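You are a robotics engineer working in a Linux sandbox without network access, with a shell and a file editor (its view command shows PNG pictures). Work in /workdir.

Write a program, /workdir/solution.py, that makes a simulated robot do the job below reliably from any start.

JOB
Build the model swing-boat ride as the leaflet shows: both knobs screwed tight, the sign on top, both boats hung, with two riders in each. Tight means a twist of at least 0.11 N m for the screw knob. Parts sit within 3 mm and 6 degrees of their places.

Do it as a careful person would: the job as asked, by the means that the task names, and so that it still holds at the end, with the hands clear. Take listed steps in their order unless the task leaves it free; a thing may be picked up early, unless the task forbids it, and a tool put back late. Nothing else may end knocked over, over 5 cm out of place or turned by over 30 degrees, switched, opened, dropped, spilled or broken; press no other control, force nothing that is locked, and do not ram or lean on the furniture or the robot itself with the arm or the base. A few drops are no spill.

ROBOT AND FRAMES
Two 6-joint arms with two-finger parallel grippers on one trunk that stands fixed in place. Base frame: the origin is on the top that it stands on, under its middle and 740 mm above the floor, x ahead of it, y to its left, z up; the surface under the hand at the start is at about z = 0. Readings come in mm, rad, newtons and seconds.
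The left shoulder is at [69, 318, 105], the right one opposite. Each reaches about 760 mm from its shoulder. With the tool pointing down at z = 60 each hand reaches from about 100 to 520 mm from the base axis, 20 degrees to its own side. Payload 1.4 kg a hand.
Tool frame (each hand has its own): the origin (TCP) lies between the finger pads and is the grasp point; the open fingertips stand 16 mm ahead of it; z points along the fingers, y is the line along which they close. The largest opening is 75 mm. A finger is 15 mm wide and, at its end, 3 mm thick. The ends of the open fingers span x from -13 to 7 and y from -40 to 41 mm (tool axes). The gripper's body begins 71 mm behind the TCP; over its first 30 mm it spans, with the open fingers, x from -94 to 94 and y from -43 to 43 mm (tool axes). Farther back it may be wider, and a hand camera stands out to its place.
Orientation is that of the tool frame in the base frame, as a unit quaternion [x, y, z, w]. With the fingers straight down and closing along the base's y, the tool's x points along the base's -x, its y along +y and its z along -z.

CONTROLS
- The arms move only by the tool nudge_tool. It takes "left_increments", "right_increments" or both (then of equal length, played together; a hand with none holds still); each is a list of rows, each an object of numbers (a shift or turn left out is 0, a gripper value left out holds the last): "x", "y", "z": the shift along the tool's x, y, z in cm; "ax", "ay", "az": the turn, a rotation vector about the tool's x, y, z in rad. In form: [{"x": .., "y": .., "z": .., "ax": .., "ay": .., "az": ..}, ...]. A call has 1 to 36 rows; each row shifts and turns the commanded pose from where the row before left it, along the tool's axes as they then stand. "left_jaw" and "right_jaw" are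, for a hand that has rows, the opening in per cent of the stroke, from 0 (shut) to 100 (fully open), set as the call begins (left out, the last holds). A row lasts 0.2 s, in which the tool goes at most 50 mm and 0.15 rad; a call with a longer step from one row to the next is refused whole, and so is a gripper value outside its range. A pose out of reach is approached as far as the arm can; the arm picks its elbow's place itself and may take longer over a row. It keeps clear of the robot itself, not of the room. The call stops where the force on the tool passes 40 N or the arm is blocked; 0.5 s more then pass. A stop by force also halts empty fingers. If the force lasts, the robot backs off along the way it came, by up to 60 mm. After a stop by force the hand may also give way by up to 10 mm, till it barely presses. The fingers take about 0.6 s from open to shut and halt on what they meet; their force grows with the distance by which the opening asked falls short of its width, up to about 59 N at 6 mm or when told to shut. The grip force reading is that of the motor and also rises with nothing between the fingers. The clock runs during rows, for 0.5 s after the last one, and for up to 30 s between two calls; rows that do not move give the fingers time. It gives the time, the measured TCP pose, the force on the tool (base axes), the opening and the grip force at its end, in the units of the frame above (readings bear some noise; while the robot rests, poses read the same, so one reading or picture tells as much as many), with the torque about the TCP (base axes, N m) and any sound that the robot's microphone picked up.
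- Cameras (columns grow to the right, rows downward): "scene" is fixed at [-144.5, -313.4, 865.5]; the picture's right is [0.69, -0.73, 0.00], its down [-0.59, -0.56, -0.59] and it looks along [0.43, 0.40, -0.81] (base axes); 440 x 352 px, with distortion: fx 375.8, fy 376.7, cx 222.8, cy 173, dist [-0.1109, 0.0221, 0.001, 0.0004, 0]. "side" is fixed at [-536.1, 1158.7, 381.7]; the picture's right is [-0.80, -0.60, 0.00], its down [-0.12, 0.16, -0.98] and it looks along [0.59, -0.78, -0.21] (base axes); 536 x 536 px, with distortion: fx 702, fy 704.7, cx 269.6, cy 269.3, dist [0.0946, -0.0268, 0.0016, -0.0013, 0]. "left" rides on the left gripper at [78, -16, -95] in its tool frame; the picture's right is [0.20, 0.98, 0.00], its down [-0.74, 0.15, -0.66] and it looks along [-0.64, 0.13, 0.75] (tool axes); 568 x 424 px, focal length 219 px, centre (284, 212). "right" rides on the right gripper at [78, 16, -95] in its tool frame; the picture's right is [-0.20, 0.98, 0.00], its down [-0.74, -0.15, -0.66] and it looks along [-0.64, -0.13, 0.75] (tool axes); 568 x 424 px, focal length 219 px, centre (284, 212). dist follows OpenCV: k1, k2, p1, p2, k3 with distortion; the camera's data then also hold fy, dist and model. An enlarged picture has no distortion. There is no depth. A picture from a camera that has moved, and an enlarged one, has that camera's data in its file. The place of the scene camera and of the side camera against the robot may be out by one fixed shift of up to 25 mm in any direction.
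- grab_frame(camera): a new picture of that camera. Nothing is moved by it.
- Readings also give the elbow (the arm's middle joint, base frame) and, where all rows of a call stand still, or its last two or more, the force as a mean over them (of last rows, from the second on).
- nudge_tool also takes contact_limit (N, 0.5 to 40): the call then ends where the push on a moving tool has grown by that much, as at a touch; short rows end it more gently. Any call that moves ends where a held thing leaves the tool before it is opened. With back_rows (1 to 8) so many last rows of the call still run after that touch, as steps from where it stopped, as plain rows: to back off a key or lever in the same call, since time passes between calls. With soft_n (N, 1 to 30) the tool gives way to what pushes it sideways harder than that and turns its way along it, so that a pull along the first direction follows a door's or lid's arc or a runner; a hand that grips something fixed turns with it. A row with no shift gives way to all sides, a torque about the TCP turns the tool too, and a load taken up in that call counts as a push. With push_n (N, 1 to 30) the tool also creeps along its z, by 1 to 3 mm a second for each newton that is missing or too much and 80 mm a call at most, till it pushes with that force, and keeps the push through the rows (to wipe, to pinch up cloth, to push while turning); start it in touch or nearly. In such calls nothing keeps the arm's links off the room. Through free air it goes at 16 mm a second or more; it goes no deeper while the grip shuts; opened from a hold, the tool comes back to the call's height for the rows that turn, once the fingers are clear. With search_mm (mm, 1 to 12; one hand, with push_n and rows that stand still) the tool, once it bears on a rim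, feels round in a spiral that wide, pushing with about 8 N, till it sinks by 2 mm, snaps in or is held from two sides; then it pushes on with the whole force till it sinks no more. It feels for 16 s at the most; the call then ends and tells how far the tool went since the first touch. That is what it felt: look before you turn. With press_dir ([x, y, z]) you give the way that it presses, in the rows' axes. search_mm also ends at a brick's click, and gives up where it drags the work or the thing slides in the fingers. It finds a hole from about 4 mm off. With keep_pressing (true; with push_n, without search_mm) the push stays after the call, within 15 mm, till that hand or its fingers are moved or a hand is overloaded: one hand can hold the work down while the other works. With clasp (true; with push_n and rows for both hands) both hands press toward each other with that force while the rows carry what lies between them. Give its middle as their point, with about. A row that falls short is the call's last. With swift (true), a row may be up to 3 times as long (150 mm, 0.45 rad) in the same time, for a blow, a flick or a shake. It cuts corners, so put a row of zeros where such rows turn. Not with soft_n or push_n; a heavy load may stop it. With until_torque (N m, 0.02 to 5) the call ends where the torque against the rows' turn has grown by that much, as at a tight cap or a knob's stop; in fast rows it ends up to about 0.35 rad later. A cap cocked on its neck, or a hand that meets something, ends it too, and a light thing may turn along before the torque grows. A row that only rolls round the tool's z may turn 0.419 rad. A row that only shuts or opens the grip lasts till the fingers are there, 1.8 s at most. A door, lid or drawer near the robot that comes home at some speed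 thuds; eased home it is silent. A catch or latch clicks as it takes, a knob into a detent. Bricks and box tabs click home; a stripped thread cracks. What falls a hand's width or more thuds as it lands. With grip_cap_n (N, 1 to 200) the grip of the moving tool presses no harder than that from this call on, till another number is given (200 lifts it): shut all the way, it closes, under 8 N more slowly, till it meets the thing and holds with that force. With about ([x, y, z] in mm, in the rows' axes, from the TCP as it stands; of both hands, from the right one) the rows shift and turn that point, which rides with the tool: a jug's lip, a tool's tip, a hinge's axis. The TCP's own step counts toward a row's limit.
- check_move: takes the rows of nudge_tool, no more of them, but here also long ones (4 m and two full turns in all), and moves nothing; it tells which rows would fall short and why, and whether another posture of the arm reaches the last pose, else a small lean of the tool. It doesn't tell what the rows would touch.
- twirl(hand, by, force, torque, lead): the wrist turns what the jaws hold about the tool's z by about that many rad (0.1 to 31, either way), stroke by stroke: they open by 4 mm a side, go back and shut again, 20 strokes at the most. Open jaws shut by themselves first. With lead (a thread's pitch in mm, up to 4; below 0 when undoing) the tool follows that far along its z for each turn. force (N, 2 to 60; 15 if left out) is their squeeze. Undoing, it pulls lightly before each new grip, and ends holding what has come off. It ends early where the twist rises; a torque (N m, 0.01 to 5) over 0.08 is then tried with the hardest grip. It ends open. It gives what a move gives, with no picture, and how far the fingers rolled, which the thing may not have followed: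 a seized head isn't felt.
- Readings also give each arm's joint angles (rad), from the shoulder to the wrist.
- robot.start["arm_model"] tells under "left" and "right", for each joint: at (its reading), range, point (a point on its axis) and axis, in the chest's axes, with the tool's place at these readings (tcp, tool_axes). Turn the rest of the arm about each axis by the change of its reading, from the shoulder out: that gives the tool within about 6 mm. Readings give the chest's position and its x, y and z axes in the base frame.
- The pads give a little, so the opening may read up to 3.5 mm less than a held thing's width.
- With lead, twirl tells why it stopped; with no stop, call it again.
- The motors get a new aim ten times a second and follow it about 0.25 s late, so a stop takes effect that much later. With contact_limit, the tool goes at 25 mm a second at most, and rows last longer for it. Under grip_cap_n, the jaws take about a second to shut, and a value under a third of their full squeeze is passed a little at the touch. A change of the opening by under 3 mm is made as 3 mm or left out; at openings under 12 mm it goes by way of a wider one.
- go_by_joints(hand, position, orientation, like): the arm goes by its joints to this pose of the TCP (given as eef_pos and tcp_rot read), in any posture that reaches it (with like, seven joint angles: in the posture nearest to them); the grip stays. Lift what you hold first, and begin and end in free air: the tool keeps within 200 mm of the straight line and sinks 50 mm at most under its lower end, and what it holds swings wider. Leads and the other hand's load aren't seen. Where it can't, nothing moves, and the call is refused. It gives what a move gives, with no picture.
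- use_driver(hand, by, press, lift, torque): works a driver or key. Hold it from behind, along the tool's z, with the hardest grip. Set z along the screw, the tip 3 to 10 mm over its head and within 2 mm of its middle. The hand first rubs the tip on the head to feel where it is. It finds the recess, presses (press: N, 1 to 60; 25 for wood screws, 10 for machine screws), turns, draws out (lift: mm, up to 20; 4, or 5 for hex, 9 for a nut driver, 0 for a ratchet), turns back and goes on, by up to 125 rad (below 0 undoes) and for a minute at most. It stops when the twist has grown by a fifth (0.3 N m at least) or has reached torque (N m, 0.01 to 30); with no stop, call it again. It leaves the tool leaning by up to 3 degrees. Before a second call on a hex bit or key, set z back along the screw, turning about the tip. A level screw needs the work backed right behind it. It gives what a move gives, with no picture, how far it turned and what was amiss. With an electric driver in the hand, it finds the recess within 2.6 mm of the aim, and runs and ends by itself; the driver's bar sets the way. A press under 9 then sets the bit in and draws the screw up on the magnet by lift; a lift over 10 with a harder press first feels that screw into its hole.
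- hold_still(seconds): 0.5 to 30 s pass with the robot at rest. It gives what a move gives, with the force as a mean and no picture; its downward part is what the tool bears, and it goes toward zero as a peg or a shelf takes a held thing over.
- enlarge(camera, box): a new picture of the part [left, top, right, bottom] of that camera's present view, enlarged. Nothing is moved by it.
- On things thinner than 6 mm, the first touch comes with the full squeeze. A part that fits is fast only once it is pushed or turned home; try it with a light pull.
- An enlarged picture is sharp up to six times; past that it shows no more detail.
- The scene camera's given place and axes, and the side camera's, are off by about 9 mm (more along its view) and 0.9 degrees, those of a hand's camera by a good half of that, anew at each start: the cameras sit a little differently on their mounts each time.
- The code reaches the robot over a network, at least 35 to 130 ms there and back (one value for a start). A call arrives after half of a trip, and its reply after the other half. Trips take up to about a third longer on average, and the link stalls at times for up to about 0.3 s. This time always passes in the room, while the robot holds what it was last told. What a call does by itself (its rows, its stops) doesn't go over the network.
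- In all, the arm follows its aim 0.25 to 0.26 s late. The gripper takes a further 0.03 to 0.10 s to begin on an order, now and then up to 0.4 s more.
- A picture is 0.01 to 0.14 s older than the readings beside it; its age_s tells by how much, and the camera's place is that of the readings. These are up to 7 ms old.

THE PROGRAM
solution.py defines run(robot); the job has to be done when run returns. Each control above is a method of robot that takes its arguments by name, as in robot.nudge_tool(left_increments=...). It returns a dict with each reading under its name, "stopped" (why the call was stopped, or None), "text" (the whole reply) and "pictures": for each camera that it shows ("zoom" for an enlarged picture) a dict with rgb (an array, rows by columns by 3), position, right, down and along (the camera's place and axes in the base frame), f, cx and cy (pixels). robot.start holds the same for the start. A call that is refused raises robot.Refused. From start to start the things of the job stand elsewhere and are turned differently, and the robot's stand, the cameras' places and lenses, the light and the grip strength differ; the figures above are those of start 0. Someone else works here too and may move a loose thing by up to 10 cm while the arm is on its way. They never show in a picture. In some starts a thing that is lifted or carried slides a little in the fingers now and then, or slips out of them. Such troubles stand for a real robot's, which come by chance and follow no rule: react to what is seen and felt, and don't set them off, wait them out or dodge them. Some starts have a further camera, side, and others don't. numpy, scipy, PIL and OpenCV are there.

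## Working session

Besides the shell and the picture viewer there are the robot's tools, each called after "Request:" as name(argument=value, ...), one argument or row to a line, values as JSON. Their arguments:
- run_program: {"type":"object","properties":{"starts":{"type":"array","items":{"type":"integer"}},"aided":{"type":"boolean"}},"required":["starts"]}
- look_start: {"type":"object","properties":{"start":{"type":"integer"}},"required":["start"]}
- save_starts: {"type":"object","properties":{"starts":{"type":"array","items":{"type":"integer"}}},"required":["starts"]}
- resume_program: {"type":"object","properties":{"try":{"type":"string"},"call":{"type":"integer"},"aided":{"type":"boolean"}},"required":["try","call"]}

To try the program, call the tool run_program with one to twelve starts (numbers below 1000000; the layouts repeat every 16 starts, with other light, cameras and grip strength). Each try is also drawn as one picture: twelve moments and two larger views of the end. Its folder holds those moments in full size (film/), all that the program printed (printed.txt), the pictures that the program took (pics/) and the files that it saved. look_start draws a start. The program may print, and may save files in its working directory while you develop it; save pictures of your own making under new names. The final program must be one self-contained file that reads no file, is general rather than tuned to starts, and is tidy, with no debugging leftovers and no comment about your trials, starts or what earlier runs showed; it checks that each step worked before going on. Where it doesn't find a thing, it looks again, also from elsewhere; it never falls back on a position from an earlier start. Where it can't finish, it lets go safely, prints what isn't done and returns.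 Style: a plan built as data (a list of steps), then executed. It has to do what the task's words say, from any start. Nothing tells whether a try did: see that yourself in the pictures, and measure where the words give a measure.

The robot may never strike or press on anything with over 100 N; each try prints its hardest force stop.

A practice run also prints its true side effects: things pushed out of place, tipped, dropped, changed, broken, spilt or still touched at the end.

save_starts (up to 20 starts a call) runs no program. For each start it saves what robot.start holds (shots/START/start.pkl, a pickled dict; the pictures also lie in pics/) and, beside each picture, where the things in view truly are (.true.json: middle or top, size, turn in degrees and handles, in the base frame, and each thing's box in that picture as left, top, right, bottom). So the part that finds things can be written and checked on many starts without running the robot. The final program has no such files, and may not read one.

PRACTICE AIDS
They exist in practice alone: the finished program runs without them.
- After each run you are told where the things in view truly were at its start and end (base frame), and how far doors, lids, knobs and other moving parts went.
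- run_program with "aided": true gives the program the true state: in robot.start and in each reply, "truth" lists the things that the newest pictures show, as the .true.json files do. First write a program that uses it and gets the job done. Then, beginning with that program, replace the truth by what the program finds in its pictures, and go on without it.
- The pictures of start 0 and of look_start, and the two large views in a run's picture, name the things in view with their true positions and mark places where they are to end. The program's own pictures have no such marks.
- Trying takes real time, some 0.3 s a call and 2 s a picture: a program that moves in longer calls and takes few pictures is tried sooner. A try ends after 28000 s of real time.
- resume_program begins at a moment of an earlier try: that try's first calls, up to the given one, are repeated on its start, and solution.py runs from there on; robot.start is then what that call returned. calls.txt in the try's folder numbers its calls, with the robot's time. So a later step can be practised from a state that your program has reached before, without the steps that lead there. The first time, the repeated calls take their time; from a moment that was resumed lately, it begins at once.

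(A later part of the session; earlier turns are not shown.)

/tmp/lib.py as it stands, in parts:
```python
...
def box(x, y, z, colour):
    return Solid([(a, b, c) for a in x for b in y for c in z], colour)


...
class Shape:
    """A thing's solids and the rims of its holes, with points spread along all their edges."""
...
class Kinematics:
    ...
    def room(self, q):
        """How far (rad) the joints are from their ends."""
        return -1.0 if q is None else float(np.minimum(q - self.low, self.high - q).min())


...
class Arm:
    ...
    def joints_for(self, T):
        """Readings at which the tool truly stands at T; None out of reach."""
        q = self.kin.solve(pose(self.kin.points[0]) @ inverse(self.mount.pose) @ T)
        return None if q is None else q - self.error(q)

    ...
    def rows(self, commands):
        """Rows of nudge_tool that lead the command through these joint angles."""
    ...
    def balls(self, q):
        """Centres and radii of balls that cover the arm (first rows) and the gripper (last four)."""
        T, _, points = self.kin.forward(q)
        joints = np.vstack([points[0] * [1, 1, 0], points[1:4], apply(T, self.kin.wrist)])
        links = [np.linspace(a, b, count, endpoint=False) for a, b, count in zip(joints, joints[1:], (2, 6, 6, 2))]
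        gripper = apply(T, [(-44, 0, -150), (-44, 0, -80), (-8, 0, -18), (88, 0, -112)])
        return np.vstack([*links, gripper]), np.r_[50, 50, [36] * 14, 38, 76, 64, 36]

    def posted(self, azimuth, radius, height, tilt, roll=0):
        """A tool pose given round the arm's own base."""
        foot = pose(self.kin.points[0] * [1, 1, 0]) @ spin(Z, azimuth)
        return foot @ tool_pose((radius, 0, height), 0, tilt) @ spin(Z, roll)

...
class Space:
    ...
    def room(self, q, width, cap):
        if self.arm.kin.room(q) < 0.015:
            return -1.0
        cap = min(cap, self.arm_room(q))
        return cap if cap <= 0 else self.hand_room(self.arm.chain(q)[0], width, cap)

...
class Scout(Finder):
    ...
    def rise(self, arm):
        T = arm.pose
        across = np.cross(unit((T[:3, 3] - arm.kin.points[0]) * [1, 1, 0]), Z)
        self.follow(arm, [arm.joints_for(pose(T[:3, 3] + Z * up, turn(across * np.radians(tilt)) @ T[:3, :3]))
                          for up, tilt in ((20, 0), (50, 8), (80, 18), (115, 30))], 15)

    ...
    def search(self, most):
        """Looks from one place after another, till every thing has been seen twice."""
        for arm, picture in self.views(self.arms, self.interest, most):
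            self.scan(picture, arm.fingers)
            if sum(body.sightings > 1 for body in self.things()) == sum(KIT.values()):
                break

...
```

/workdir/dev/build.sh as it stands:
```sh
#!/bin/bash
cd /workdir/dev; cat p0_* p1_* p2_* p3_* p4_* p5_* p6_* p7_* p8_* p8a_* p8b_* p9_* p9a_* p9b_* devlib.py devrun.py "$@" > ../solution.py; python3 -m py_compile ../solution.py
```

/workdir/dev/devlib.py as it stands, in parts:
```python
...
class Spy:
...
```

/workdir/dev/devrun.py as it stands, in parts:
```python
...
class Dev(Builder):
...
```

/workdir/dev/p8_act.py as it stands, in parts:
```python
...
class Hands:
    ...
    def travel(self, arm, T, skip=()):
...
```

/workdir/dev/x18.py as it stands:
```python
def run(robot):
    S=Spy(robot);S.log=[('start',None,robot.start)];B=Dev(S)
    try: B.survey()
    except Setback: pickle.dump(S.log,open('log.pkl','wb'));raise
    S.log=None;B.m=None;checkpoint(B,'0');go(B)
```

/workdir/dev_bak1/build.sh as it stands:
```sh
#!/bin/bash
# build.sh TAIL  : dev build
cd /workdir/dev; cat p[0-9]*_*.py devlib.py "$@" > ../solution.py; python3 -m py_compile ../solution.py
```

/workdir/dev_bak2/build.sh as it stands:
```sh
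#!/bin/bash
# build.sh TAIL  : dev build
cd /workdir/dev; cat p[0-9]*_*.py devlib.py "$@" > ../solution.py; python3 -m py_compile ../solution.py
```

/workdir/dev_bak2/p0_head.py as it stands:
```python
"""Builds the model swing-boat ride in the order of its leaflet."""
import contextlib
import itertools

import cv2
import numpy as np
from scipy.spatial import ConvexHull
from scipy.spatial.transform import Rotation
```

View /tmp/m.png

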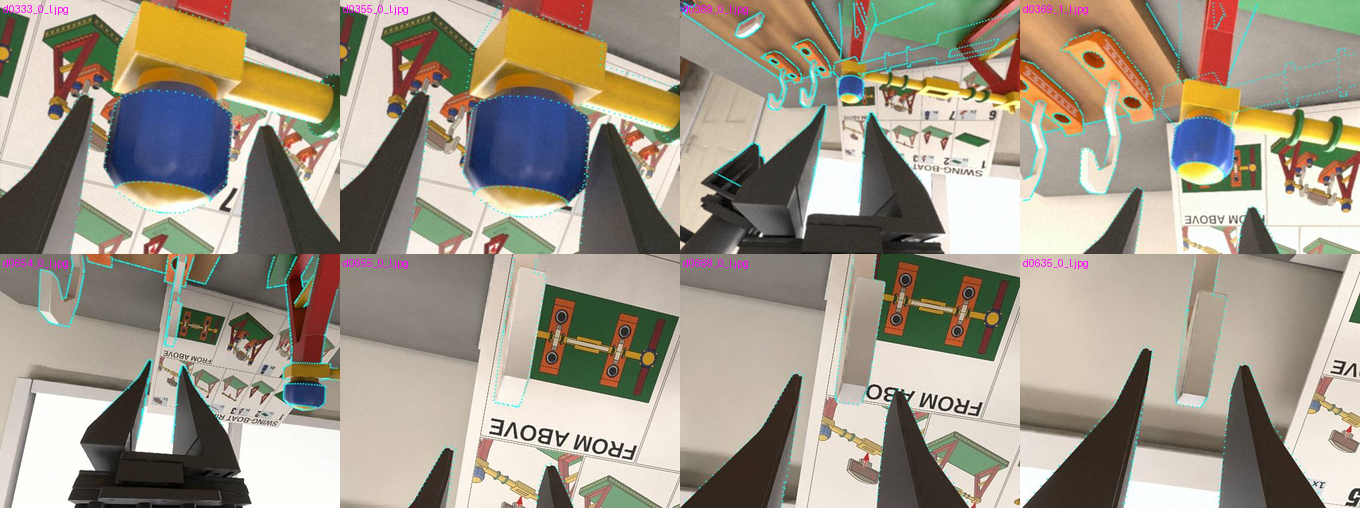

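```bash
cd /workdir/dev
cat > x19.py <<'E'
import re
def run(robot):
    B=Dev(Spy(robot));B.SNAP=False;L,R=B.arms
    for a in B.arms: B.rise(a)
    B.fixtures.append((Shape([box((150, 900), (-500, 900), (0, 170), "")], spacing=100), np.eye(4)))
    rng=np.random.default_rng(1);out=[]
    for TL in (L.posted(-35,330,215,30,-50),L.posted(-45,360,200,10,-60),L.posted(-40,330,200,10,100),L.posted(-50,380,210,40,0),L.posted(-30,300,200,10,-100)):
        try: B.travel(L,TL)
        except Setback as e: print(e);continue
        for k in range(10):
            T0=R.posted(rng.uniform(0,30),300,250,30,rng.uniform(-70,70));q0=R.joints_for(T0)
            q1=R.joints_for(R.posted(rng.uniform(40,75),rng.uniform(380,520),rng.uniform(170,330),35,rng.uniform(-70,70)))
            if min(R.kin.room(q0),R.kin.room(q1))<.02: continue
            c=R.command;pre=R.rows([q0]);Q=np.linspace(q0,q1,36-len(pre))[1:];rows=[]
            for q in Q: rows+=R.rows([q])
            R.command=c
            if len(rows)!=len(Q): continue
            r=robot.check_move(right_increments=pre+rows);m=re.search(r'row (\d+)[^;]*other arm',r['text'])
            def g(q):
                a,ra=L.balls(L.q);b,rb=R.balls(q);D=np.linalg.norm(a[:,None]-b,axis=2)-ra[:,None]-rb;return (int(D.min()),*map(int,np.unravel_index(D.argmin(),D.shape)))
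            if m: i=int(m.group(1))-1-len(pre);out.append((L.q,Q[i-1],Q[i]));print(g(Q[i-1]),g(Q[i]),end=' ; ')
            else: print('free',min(g(q) for q in Q),end=' ; ');out.append((L.q,Q[-1],None))
    print(r['text'][:300]);pickle.dump(out,open('meet.pkl','wb'))
E
./build.sh x19.py
```

```text
(no output)
```

Request:
run_program(
  starts=[5],
  aided=true,
)

```text
start 5: the program ran to its end; ended at 37 s after 52 calls; force stops 0; side effects: none; picture: runs/044_start5/film.png
truly, at the start (base frame, mm): ride base middle [297.0, 271.0, 11.0], turned -97.0 degrees; a-frame middle [384.0, 596.0, 91.0], turned -82.0 degrees; a-frame middle [397.0, 497.0, 91.0], turned -82.0 degrees; cross beam middle [205.0, 542.0, 34.0], turned -82.0 degrees; swing boat middle [400.0, 57.0, 88.0], turned -88.0 degrees; swing boat middle [404.0, -43.0, 88.0], turned -88.0 degrees; rider doll middle [229.0, 65.0, 39.0], turned -88.0 degrees; rider doll middle [231.0, 10.0, 39.0], turned -88.0 degrees; rider doll middle [234.0, -45.0, 39.0], turned -88.0 degrees; rider doll middle [236.0, -100.0, 39.0], turned -88.0 degrees; ride sign middle [298.0, -18.0, 33.0], turned -88.0 degrees; screw knob middle [270.0, 581.0, 34.0], turned -82.0 degrees; screw knob middle [283.0, 482.0, 34.0], turned -82.0 degrees; swing-boat ride leaflet middle [598.0, 305.0, 133.0], turned -91.0 degrees; frame board middle [314.0, 557.0, 14.0], turned -82.0 degrees; boat board middle [333.0, -16.0, 10.0], turned -88.0 degrees
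truly, at the end (base frame, mm): ride base middle [297.0, 271.0, 11.0], turned -97.0 degrees; a-frame middle [384.0, 596.0, 91.0], turned -82.0 degrees; a-frame middle [397.0, 497.0, 91.0], turned -82.0 degrees; cross beam middle [205.0, 542.0, 34.0], turned -82.0 degrees; swing boat middle [400.0, 57.0, 88.0], turned -88.0 degrees; swing boat middle [404.0, -43.0, 88.0], turned -88.0 degrees; rider doll middle [229.0, 65.0, 39.0], turned -88.0 degrees; rider doll middle [231.0, 10.0, 39.0], turned -88.0 degrees; rider doll middle [234.0, -45.0, 39.0], turned -88.0 degrees; rider doll middle [236.0, -100.0, 39.0], turned -88.0 degrees; ride sign middle [298.0, -18.0, 33.0], turned -88.0 degrees; screw knob middle [270.0, 581.0, 34.0], turned -82.0 degrees; screw knob middle [283.0, 482.0, 34.0], turned -82.0 degrees; boat board middle [333.0, -16.0, 10.0], turned -88.0 degrees; swing-boat ride leaflet middle [598.0, 305.0, 133.0], turned -91.0 degrees; frame board middle [314.0, 557.0, 14.0], turned -82.0 degrees
free (-35, 17, 17) ; free (7, 17, 18) ; free (-46, 18, 18) ; free (-43, 19, 18) ; free (-38, 18, 18) ; (-70, 17, 18) (-79, 17, 18) ; free (2, 18, 18) ; free (-79, 19, 18) ; (-97, 18, 18) (-89, 17, 17) ; (0, 17, 18) (-13, 17, 18) ; free (-61, 19, 18) ; (-44, 17, 18) (-47, 17, 18) ; free (-91, 19, 17) ; free (-66, 18, 18) ; (-47, 17, 18) (-50, 17, 18) ; free (-63, 18, 18) ; (-34, 17, 18) (-43, 17, 18) ; (-4, 17, 18) (-15, 17, 18) ; (-38, 17, 17) (-47, 17, 17) ; (-6, 17, 18) (-15, 17, 18) ; (-40, 17, 17) (-46, 17, 17) ; (-17, 17, 17) (-26, 17, 17) ; (-42, 18, 18) (-46, 18, 18) ; (-71, 17, 19) (-78, 17, 19) ; (-73, 17, 18) (-81, 17, 18) ; (6, 17, 18) (-8, 17, 18) ; (-55, 17, 17) (-57, 17, 17) ; free (-49, 17, 17) ; (-50, 17, 18) (-58, 17, 18) ; (-101, 18, 18) (-106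, 18, 18) ; (-65, 17, 17) (-71, 17, 17) ; free (-63, 17, 19) ; free (0, 19, 17) ; free (-75, 19, 18) ; free (-14, 19, 17) ; (-75, 19, 17) (-75, 18, 18) ; free (-57, 19, 17) ; free (-11, 19, 17) ; free (62, 19, 17) ; (-38, 19, 17) (-43, 19, 17) ; right hand would fall short: row 34, 35 (row 34: the arm would meet the other arm; short by 8.0 mm and 0.052 rad; no clear posture reaches the last pose from here; it does with the tool turned by [-0.07, 0.227, 0.105] rad about the base axes)
```

```bash
cd /workdir/dev; ls; cat build.sh; wc -l p*.py dev*.py x18.py; cat p0_head.py p1_geom.py
```

```text
b1.py
build.sh
bundle.py
c1.py
c10.py
c2.py
c3.py
c4.py
c5.py
c6.py
c7.py
c8.py
c9.py
d1.py
d2.py
d3.py
devlib.py
devrun.py
dry.py
e1.py
e2.py
e3.py
e4.py
e5.py
f1.py
f2.py
g.py
g1.py
k1.py
k2.py
k3.py
kin.py
ld.py
lp.py
m1.py
map.py
meas.py
meas2.py
mont.py
off.py
p0_head.py
p1_geom.py
p2_vision.py
p3_kin.py
p4_parts.py
p5_track.py
p6_arm.py
p7_plan.py
p8_act.py
p8a_find.py
p8b_scout.py
p9_steps.py
p9a_build.py
p9b_run.py
shapes_dev.py
t1.py
t2.py
t3.py
x1.py
x10.py
x11.py
x12.py
x13.py
x14.py
x15.py
x16.py
x17.py
x18.py
x19.py
x2.py
x3.py
x4.py
x5.py
x6.py
x7.py
x8.py
x9.py
xj.py
xlib.py
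#!/bin/bash
cd /workdir/dev; cat p0_* p1_* p2_* p3_* p4_* p5_* p6_* p7_* p8_* p8a_* p8b_* p9_* p9a_* p9b_* devlib.py devrun.py "$@" > ../solution.py; python3 -m py_compile ../solution.py
    11 p0_head.py
   164 p1_geom.py
   139 p2_vision.py
    83 p3_kin.py
    69 p4_parts.py
   144 p5_track.py
   140 p6_arm.py
   145 p7_plan.py
   101 p8_act.py
   178 p8a_find.py
   143 p8b_scout.py
   210 p9_steps.py
   174 p9a_build.py
   154 p9b_run.py
    62 devlib.py
    41 devrun.py
     5 x18.py
  1963 total
"""Builds the model swing-boat ride in the order of its leaflet."""
import collections
import contextlib
import itertools

import cv2
import numpy as np
from scipy.spatial import ConvexHull
from scipy.spatial.transform import Rotation


# ---------------------------------------------------------------- geometry

X, Y, Z = np.eye(3)


def unit(v):
    return v / np.maximum(np.linalg.norm(v, axis=-1, keepdims=True), 1e-12)


def turn(vector):
    """Rotation matrix of a rotation vector (rad)."""
    return cv2.Rodrigues(np.asarray(vector, float))[0]


def turn_of(matrix):
    """Rotation vector (rad) of a rotation matrix."""
    return Rotation.from_matrix(matrix[:3, :3]).as_rotvec()


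def pose(position=(0, 0, 0), rotation=None):
    T = np.eye(4)
    T[:3, 3] = position
    if rotation is not None:
        T[:3, :3] = rotation
    return T


def shift(x=0.0, y=0.0, z=0.0):
    return pose((x, y, z))


def spin(axis, degrees):
    return pose(rotation=turn(axis * np.radians(degrees)))


def inverse(T):
    return pose(-T[:3, :3].T @ T[:3, 3], T[:3, :3].T)


def apply(T, points):
    return np.asarray(points, float) @ T[:3, :3].T + T[:3, 3]


def small(step):
    """Pose of six numbers: a shift (mm) and a rotation vector (rad)."""
    return pose(step[:3], turn(step[3:]))


def gap(A, B):
    """Shift and rotation vector, in the common frame's axes, that take pose A to pose B."""
    return np.r_[B[:3, 3] - A[:3, 3], turn_of(B[:3, :3] @ A[:3, :3].T)]


def between(A, B, part):
    step = gap(A, B) * part
    return pose(A[:3, 3] + step[:3], turn(step[3:]) @ A[:3, :3])


def heading(T):
    return np.degrees(np.arctan2(T[1, 0], T[0, 0]))


def lean(T):
    return np.degrees(np.arccos(np.clip(T[2, 2], -1, 1)))


class Solid:
    """A convex piece of one colour."""

    def __init__(self, points, colour):
        points = np.asarray(points, float)
        hull = ConvexHull(points)
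        _, first, face = np.unique(hull.equations.round(5) + 0.0, axis=0, return_index=True, return_inverse=True)
        self.planes, self.colour = hull.equations[first], colour
        self.corners, self.triangles = points[hull.vertices], points[hull.simplices]
        self.normals = hull.equations[:, :3]
        self.middle = (self.corners.min(0) + self.corners.max(0)) / 2
        self.radius = np.linalg.norm(self.corners - self.middle, axis=1).max()
        face = face.ravel()
        self.edges = [(points[a], points[b], self.planes[face[i], :3], self.planes[face[j], :3])
                      for i, corners in enumerate(hull.simplices)
                      for k, j in enumerate(hull.neighbors[i]) if i < j and face[i] != face[j]
                      for a, b in [np.delete(corners, k)]]

    def depth(self, points):
        """How far outside (above 0) or inside (below 0) the points lie."""
        return (points @ self.planes[:, :3].T + self.planes[:, 3]).max(1)

    def hit(self, origin, rays):
        """Distance along each unit ray to the piece, inf where it misses."""
        found = np.full(len(rays), np.inf)
        to_middle = self.middle - origin
        near = np.flatnonzero(to_middle @ to_middle - np.maximum(rays @ to_middle, 0) ** 2 < self.radius ** 2)
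        if len(near):
            slope = rays[near] @ self.planes[:, :3].T
            reach = -(self.planes[:, :3] @ origin + self.planes[:, 3]) / np.where(abs(slope) < 1e-9, 1e-9, slope)
            enter = np.where(slope < -1e-9, reach, 0).max(1)
            leave = np.where(slope < -1e-9, np.inf, reach).min(1)
            found[near] = np.where(enter < leave, enter, np.inf)
        return found


def box(x, y, z, colour):
    return Solid([(a, b, c) for a in x for b in y for c in z], colour)


def slab(outline, axis, half, colour):
    """An outline (across, up), thickened along the x (0) or y (1) axis."""
    return Solid([(s, a, up) if axis == 0 else (a, s, up) for a, up in outline for s in (-half, half)], colour)


def circle(radius, count=24):
    angle = (np.arange(count) + 0.5) * 2 * np.pi / count
    return radius * (1 + (np.pi / count) ** 2 / 3) * np.c_[np.cos(angle), np.sin(angle)]


def lathe(profile, colour, axis=2, count=24):
    """A turned piece from (radius, height) pairs, round the z (2) or x (0) axis."""
    return Solid([(a, b, h) if axis == 2 else (h, a, b) for r, h in profile for a, b in circle(r, count)], colour)


def oblong(half_x, half_y):
    return np.array([(-half_x, -half_y), (half_x, -half_y), (half_x, half_y), (-half_x, half_y)], float)


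class Shape:
    """A thing's solids and the rims of its holes, with points spread along all their edges."""

    def __init__(self, solids, rims=(), spacing=1.5):
        self.solids = solids
        rows = []
        for index, solid in enumerate(solids):
            rows += [(a, b, m, n, index, False) for a, b, m, n in solid.edges]
        for index, outline, height in rims:
            loop = np.c_[outline, np.full(len(outline), height)]
            rows += [(a, b, Z, unit(np.cross(Z, b - a)), index, True) for a, b in zip(loop, np.roll(loop, -1, 0))]
        counts = [max(1, round(np.linalg.norm(row[1] - row[0]) / spacing)) for row in rows]
        start, end, first, second, owner, rim = (np.repeat(np.array(column), counts, axis=0) for column in zip(*rows))
        points = start + (end - start) * np.concatenate([(np.arange(n) + 0.5) / n for n in counts])[:, None]
        free = np.all([solid.depth(points) > -0.2 for solid in solids], axis=0)
        self.points, self.tangents = points[free], unit(end - start)[free]
        self.first, self.second, self.owner, self.rim = first[free], second[free], owner[free], rim[free]
        self.corners = np.vstack([solid.corners for solid in solids])
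        self.low, self.high = self.corners.min(0), self.corners.max(0)
        self.middle = (self.low + self.high) / 2
        self.radius = np.linalg.norm(self.corners - self.middle, axis=1).max()
        self.planes = np.vstack([solid.planes for solid in solids])
        self.firsts = np.cumsum([0] + [len(solid.planes) for solid in solids[:-1]])
        probes = np.vstack([self.corners, self.points])
        self.probes = probes[np.unique(probes // 2.5, axis=0, return_index=True)[1]]

    def distance(self, points, cap):
        """How far the nearest of the points is from the shape, up to the cap; below 0 inside."""
        near = points[np.all((points > self.low - cap) & (points < self.high + cap), axis=1)]
        if not len(near):
            return cap
        return min(cap, np.maximum.reduceat(near @ self.planes[:, :3].T + self.planes[:, 3], self.firsts, axis=1).min())


def apart(first, A, second, B, cap):
    """Distance between two shapes at the poses A and B, up to the cap."""
    T = inverse(A) @ B
    cap = first.distance(apply(T, second.probes), cap)
    return second.distance(apply(inverse(T), first.probes), cap) if cap > 0 else cap
```

```bash
cd /workdir/dev; cat p4_parts.py p5_track.py
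```

```text
# ---------------------------------------------------------------- the kit and the gripper (mm)

BASE_TOP, BOARD_TOP = 22.0, 20.0
SLOT_X, TENON_DEPTH = 100.0, 14.0
SHOULDER, STUD_TOP, BEAM_HALF = 135.0, 156.0, 6.0
TAB_DEPTH, HANGER_X, PIVOT = 11.0, 50.0, 107.0
DECK, SEAT_Y, SEAT_DEPTH = 21.8, 29.0, 12.0
BEAM_AXIS = BASE_TOP + SHOULDER + BEAM_HALF
SIDES = (-1, 1)


def mirrored(half_outline):
    return [(side * a, up) for side in SIDES for a, up in half_outline]


def kit_shapes():
    frame = [slab(mirrored([(56.3, 0), (52, 11.8)]), 0, 5.8, "red"),
             slab(mirrored([(14.3, 112), (11.8, SHOULDER)]), 0, 5.8, "red"),
             box((-5.8, 5.8), (-30, 30), (-TENON_DEPTH, 0), "tenon"),
             box((-3.7, 3.7), (-26, 26), (56.3, 64), "yellow"),
             lathe([(3, SHOULDER), (3, STUD_TOP - 1), (2, STUD_TOP)], "brass", count=12)]
    frame += [slab([(s * 52, 11.8), (s * 40.5, 11.8), (s * 2.8, 112), (s * 14.3, 112)], 0, 5.8, "red") for s in SIDES]
    beam = [box((-20, 20), (-9, 9), (-BEAM_HALF, BEAM_HALF), "yellow")]
    beam += [box((s * 88.2, s * 112), (-11, 11), (-BEAM_HALF, BEAM_HALF), "yellow") for s in SIDES]
    beam += [lathe([(5, s * 20), (5, s * 88.2)], "yellow", 0) for s in SIDES]
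    beam += [lathe([(7.8, s * x - 0.9), (7.8, s * x + 0.9)], "green", 0) for s in SIDES for x in (41.2, 59.2)]
    boat = [slab(mirrored([(28.2, 0), (43.9, 9), (49.1, DECK)]), 0, 14.8, "orange")]
    boat += [slab([(s * 43, DECK), (s * 49.1, DECK), (s * 51.8, 28.5)], 0, 14.8, "orange") for s in SIDES]
    boat += [slab(piece, 0, 3.8, "white") for piece in (
        [(-3, DECK), (3, DECK), (3, 48.7), (-3, 51.2)], [(3, 48.7), (-3, 51.2), (12, 71), (18.2, 69)],
        [(12, 71), (18.2, 69), (18.2, 103.5), (12, 103.5)],
        [(18.2, 103.5), (12, 103.5), (0, 117.2), (0, 135.4), (12.1, 131.4)],
        [(-17.9, 103.5), (-11, 103.5), (0, 117.2), (0, 135.4), (-12.1, 131.4)])]
    knob = [lathe([(12.9, 6.7), (13.1, 11.4), (13.1, 20.3), (10.1, 24.8)], "blue"),
            lathe([(10.1, 24.8), (5.5, 27.4), (1, 28.4)], "yellow"), lathe([(9, 0), (9, 6.7)], "brass")]
    rider = [lathe([(8.8, 0), (8.8, 19.4), (3.6, 23.5)], "blue"), lathe([(4, 23.5), (7, 28), (7, 33)], "skin"),
             lathe([(7.5, 33), (7.5, 36), (4, 38.5), (1, 39)], "dark")]
    sign = [slab(mirrored([(34, 0), (34, 26), (17.9, 32.9)]) + [(0, 36)], 1, 3, "white"),
            box((-12, 12), (-3, 3), (-TAB_DEPTH, 0), "tenon")]
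    return {
        "board": Shape([box((-120, 120), (-140, 140), (0, BOARD_TOP), "wood")]),
        "base": Shape([box((-125, 125), (-65, 65), (0, BASE_TOP), "lawn")],
                      [(0, oblong(6.35, 30.5) + [s * SLOT_X, 0], BASE_TOP) for s in SIDES]),
        "frame": Shape(frame),
        "beam": Shape(beam, [(0, oblong(12.6, 3.6), BEAM_HALF)]
                      + [(k + 1, circle(3.7, 16) + [s * SLOT_X, 0], BEAM_HALF) for k, s in enumerate(SIDES)]),
        "boat": Shape(boat, [(0, circle(9.5) + [0, s * SEAT_Y], DECK) for s in SIDES]),
        "knob": Shape(knob), "rider": Shape(rider), "sign": Shape(sign),
    }


def finger_shape(side):
    """One finger, its pad at y = 0. A cut gives z, then x, inner y and outer y at its two edges."""
    cuts = [(15.8, -3.9, 0, 2, 6.1, 0, 2.7), (12, -8.4, 0, 4.4, 6.4, -0.2, 3.5), (-10.6, -28.2, 0.7, 6.1, 6.4, 0.6, 7.4),
            (-23.7, -42, 1.6, 10.1, 6.7, 1.4, 12.4), (-46.6, -77.4, 5, 14, 6.8, 2.7, 21.9), (-62, -94, 5, 20, 7, 3, 27)]
    rings = [[(x, side * y, cut[0]) for x, *ys in (cut[1:4], cut[4:]) for y in ys] for cut in cuts]
    return Shape([Solid(a + b, "finger" if a[0][2] > -40 else "steel") for a, b in zip(rings, rings[1:])], spacing=2)


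def palm_shape():
    motor = Solid([(x - 44.5, y, z) for x, y in circle(33, 12) for z in (-87, -200)], "steel")
    return Shape([box((-94, 8), (-45, 45), (-90, -60), "steel"), motor,
                  box((-20, 65), (-25, 25), (-134, -112), "steel")], spacing=8)


def camera_shape():
    return Shape([box((-20, 20), (-20, 20), (-34, -1), "steel")], spacing=8)


# ---------------------------------------------------------------- what the robot believes

def adjoint(T):
    """Takes a small shift and turn in T's own axes to the same motion in the outer frame."""
    A = np.zeros((6, 6))
    A[:3, :3] = A[3:, 3:] = T[:3, :3]
    A[:3, 3:] = np.cross(T[:3, 3], T[:3, :3].T).T
    return A


def spread(x=0.0, y=0.0, z=0.0, about_x=0.0, about_y=0.0, about_z=0.0):
    """Standard deviations of a pose, given in mm and degrees."""
    return np.r_[x, y, z, np.radians([about_x, about_y, about_z])]


class Body:
    """Something that rides on a parent (or the table); its pose's error is six entries of the world's state."""

    def __init__(self, world, kind, shape, parent, local, doubt):
        self.world, self.kind, self.shape, self.parent, self.local = world, kind, shape, parent, local
        self.slots, self.found, self.sightings = world.grow(doubt), True, 0
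        world.bodies.append(self)

    @property
    def pose(self):
        own = self.local @ small(self.world.state[self.slots])
        return own if self.parent is None else self.parent.pose @ own

    def motions(self):
        """How each entry of the state moves this body."""
        G = np.zeros((6, len(self.world.state))) if self.parent is None else self.parent.motions()
        G[:, self.slots] += adjoint(self.pose)
        return G

    def loosen(self, doubt, frame=None):
        """Adds doubt, given in the axes of a frame (the body's own if left out)."""
        A = np.diag(doubt) if frame is None else adjoint(inverse(self.pose) @ frame) * doubt
        self.world.doubt[self.slots, self.slots] += A @ A.T

    def put(self, parent, T, doubt, frame=None):
        """From now on the body rides on this parent; it stands at T."""
        self.parent, self.local = parent, T if parent is None else inverse(parent.pose) @ T
        self.world.doubt[self.slots, :] = self.world.doubt[:, self.slots] = 0
        self.loosen(doubt, frame)

    def carrier(self):
        """The arm that this body moves with, if any."""
        return self.parent and self.parent.carrier()


class World:
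    """Poses of all things and the errors of both arms, kept in one Kalman filter."""

    def __init__(self):
        self.state, self.doubt, self.bodies = np.zeros(0), np.zeros((0, 0)), []

    def grow(self, doubt):
        slots = slice(len(self.state), len(self.state) + len(doubt))
        self.state, self.doubt = np.r_[self.state, np.zeros(len(doubt))], np.pad(self.doubt, (0, len(doubt)))
        self.doubt[slots, slots] = np.diag(np.square(doubt))
        return slots

    def save(self):
        return self.state.copy(), self.doubt.copy(), [(body.parent, body.local, body.found) for body in self.bodies]

    def restore(self, saved):
        self.state, self.doubt = saved[0].copy(), saved[1].copy()
        for body, standing in zip(self.bodies, saved[2]):
            body.parent, body.local, body.found = standing

    def scene(self, camera):
        view = inverse(camera)
        return [(body.shape, view @ body.pose) for body in self.bodies if body.shape and body.found]

    def levers(self, picture, body, points, normals):
        """Edge points in the picture, and how far each moves along its normal for a small motion of the body."""
        C, points = picture.camera.pose, apply(body.pose, points)
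        seen = apply(inverse(C), points)
        push = np.c_[normals, -np.sum(normals * seen[:, :2], 1) / seen[:, 2]] * picture.f / seen[:, 2:] @ C[:3, :3].T
        return picture.project(seen), np.c_[push, np.cross(points, push)], picture.f / seen[:, 2]

    def anchor(self, picture, body, T, blur):
        """Moves the state so that the body shows in the picture as one at T now would, within the blur (mm)."""
        corners = np.repeat(list(itertools.product(*zip(body.shape.low, body.shape.high))), 2, axis=0)
        normals, prior = np.tile(np.eye(2), (8, 1)), self.state.copy()
        wanted = picture.project(apply(inverse(picture.camera.pose) @ T, corners))
        for _ in range(3):
            pixels, levers, scale = self.levers(picture, body, corners, normals)
            H = levers @ (body.motions() - picture.camera.motions())
            gain = self.doubt @ H.T @ np.linalg.inv(H @ self.doubt @ H.T + np.diag((2 * blur * scale) ** 2))
            self.state = prior + gain @ (np.sum((wanted - pixels) * normals, 1) + H @ (self.state - prior))
        self.doubt = self.doubt - gain @ H @ self.doubt

    def fit(self, pictures, bodies):
        """Moves the state till the bodies' outlines lie on the pictures' edges; gives each body's match."""
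        prior, doubt, match = self.state.copy(), self.doubt, {}
        reaches, outlines = {}, {}
        for stage in range(7):
            scenes = {picture: self.scene(picture.camera.pose) for picture in pictures}
            sightings, last = [], stage > 0
            for picture, body in itertools.product(pictures, bodies):
                key = picture, body
                if reaches.get(key, np.inf) > 7:
                    outlines[key] = outline(picture, body.shape, inverse(picture.camera.pose) @ body.pose, scenes[picture])
                index, normals = outlines[key]
                if len(index) < 8:
                    reaches[key] = 8 if stage < 2 else 0
                    continue
                G = body.motions() - picture.camera.motions()
                pixels, levers, scale = self.levers(picture, body, body.shape.points[index], normals)
                wander = np.sqrt(np.percentile(np.sum(levers @ (G @ doubt @ G.T) * levers, 1), 80))
                reach = int(np.clip(max(3 * wander + 1, 0.4 * reaches.get(key, 0)), 3, 45))
                reaches[key], last = reach, last and reach <= max(4, 0.8 * scale.mean())
                if reach > 1.2 * body.shape.radius * scale.mean():
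                    continue
                colours = np.array([solid.colour for solid in body.shape.solids])[body.shape.owner[index]]
                offsets, clear = find_edges(picture, pixels, normals, colours, body.shape.rim[index], reach)
                noise = np.hypot(max(0.4, reach / 7), 0.2 * scale)
                weight = clear * (clear > 0.25) * min(1, 30 / len(index)) / noise ** 2
                sightings.append((picture, body, index, normals, pixels + offsets[:, None] * normals, weight, noise, clear))
            for _ in range(3):
                information, pull, match = np.zeros_like(doubt), np.zeros_like(prior), {}
                for picture, body, index, normals, edges, weight, noise, clear in sightings:
                    G = body.motions() - picture.camera.motions()
                    pixels, levers, scale = self.levers(picture, body, body.shape.points[index], normals)
                    miss = np.sum((edges - pixels) * normals, 1)
                    trust = weight / (1 + (miss / (2 * noise)) ** 2)
                    swelling = trust / (trust.sum() + 1 / (0.3 ** 2 + (0.2 * scale.mean()) ** 2))
                    weighted = (levers - swelling @ levers).T * trust
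                    information += G.T @ (weighted @ levers) @ G
                    pull += G.T @ (weighted @ miss)
                    close = (clear > 0.25) & (abs(miss) < np.maximum(1.2, 0.7 * scale))
                    match[body] = np.add(match.get(body, (0, 0)), (close.sum(), len(close)))
                doubt = np.linalg.solve(np.eye(len(prior)) + self.doubt @ information, self.doubt)
                self.state = prior + doubt @ (pull + information @ (self.state - prior))
            if last:
                break
        self.doubt = (doubt + doubt.T) / 2
        for body in self.bodies:
            body.local = body.local @ small(self.state[body.slots])
            self.state[body.slots] = 0
        return {body: good / count for body, (good, count) in match.items()}
```

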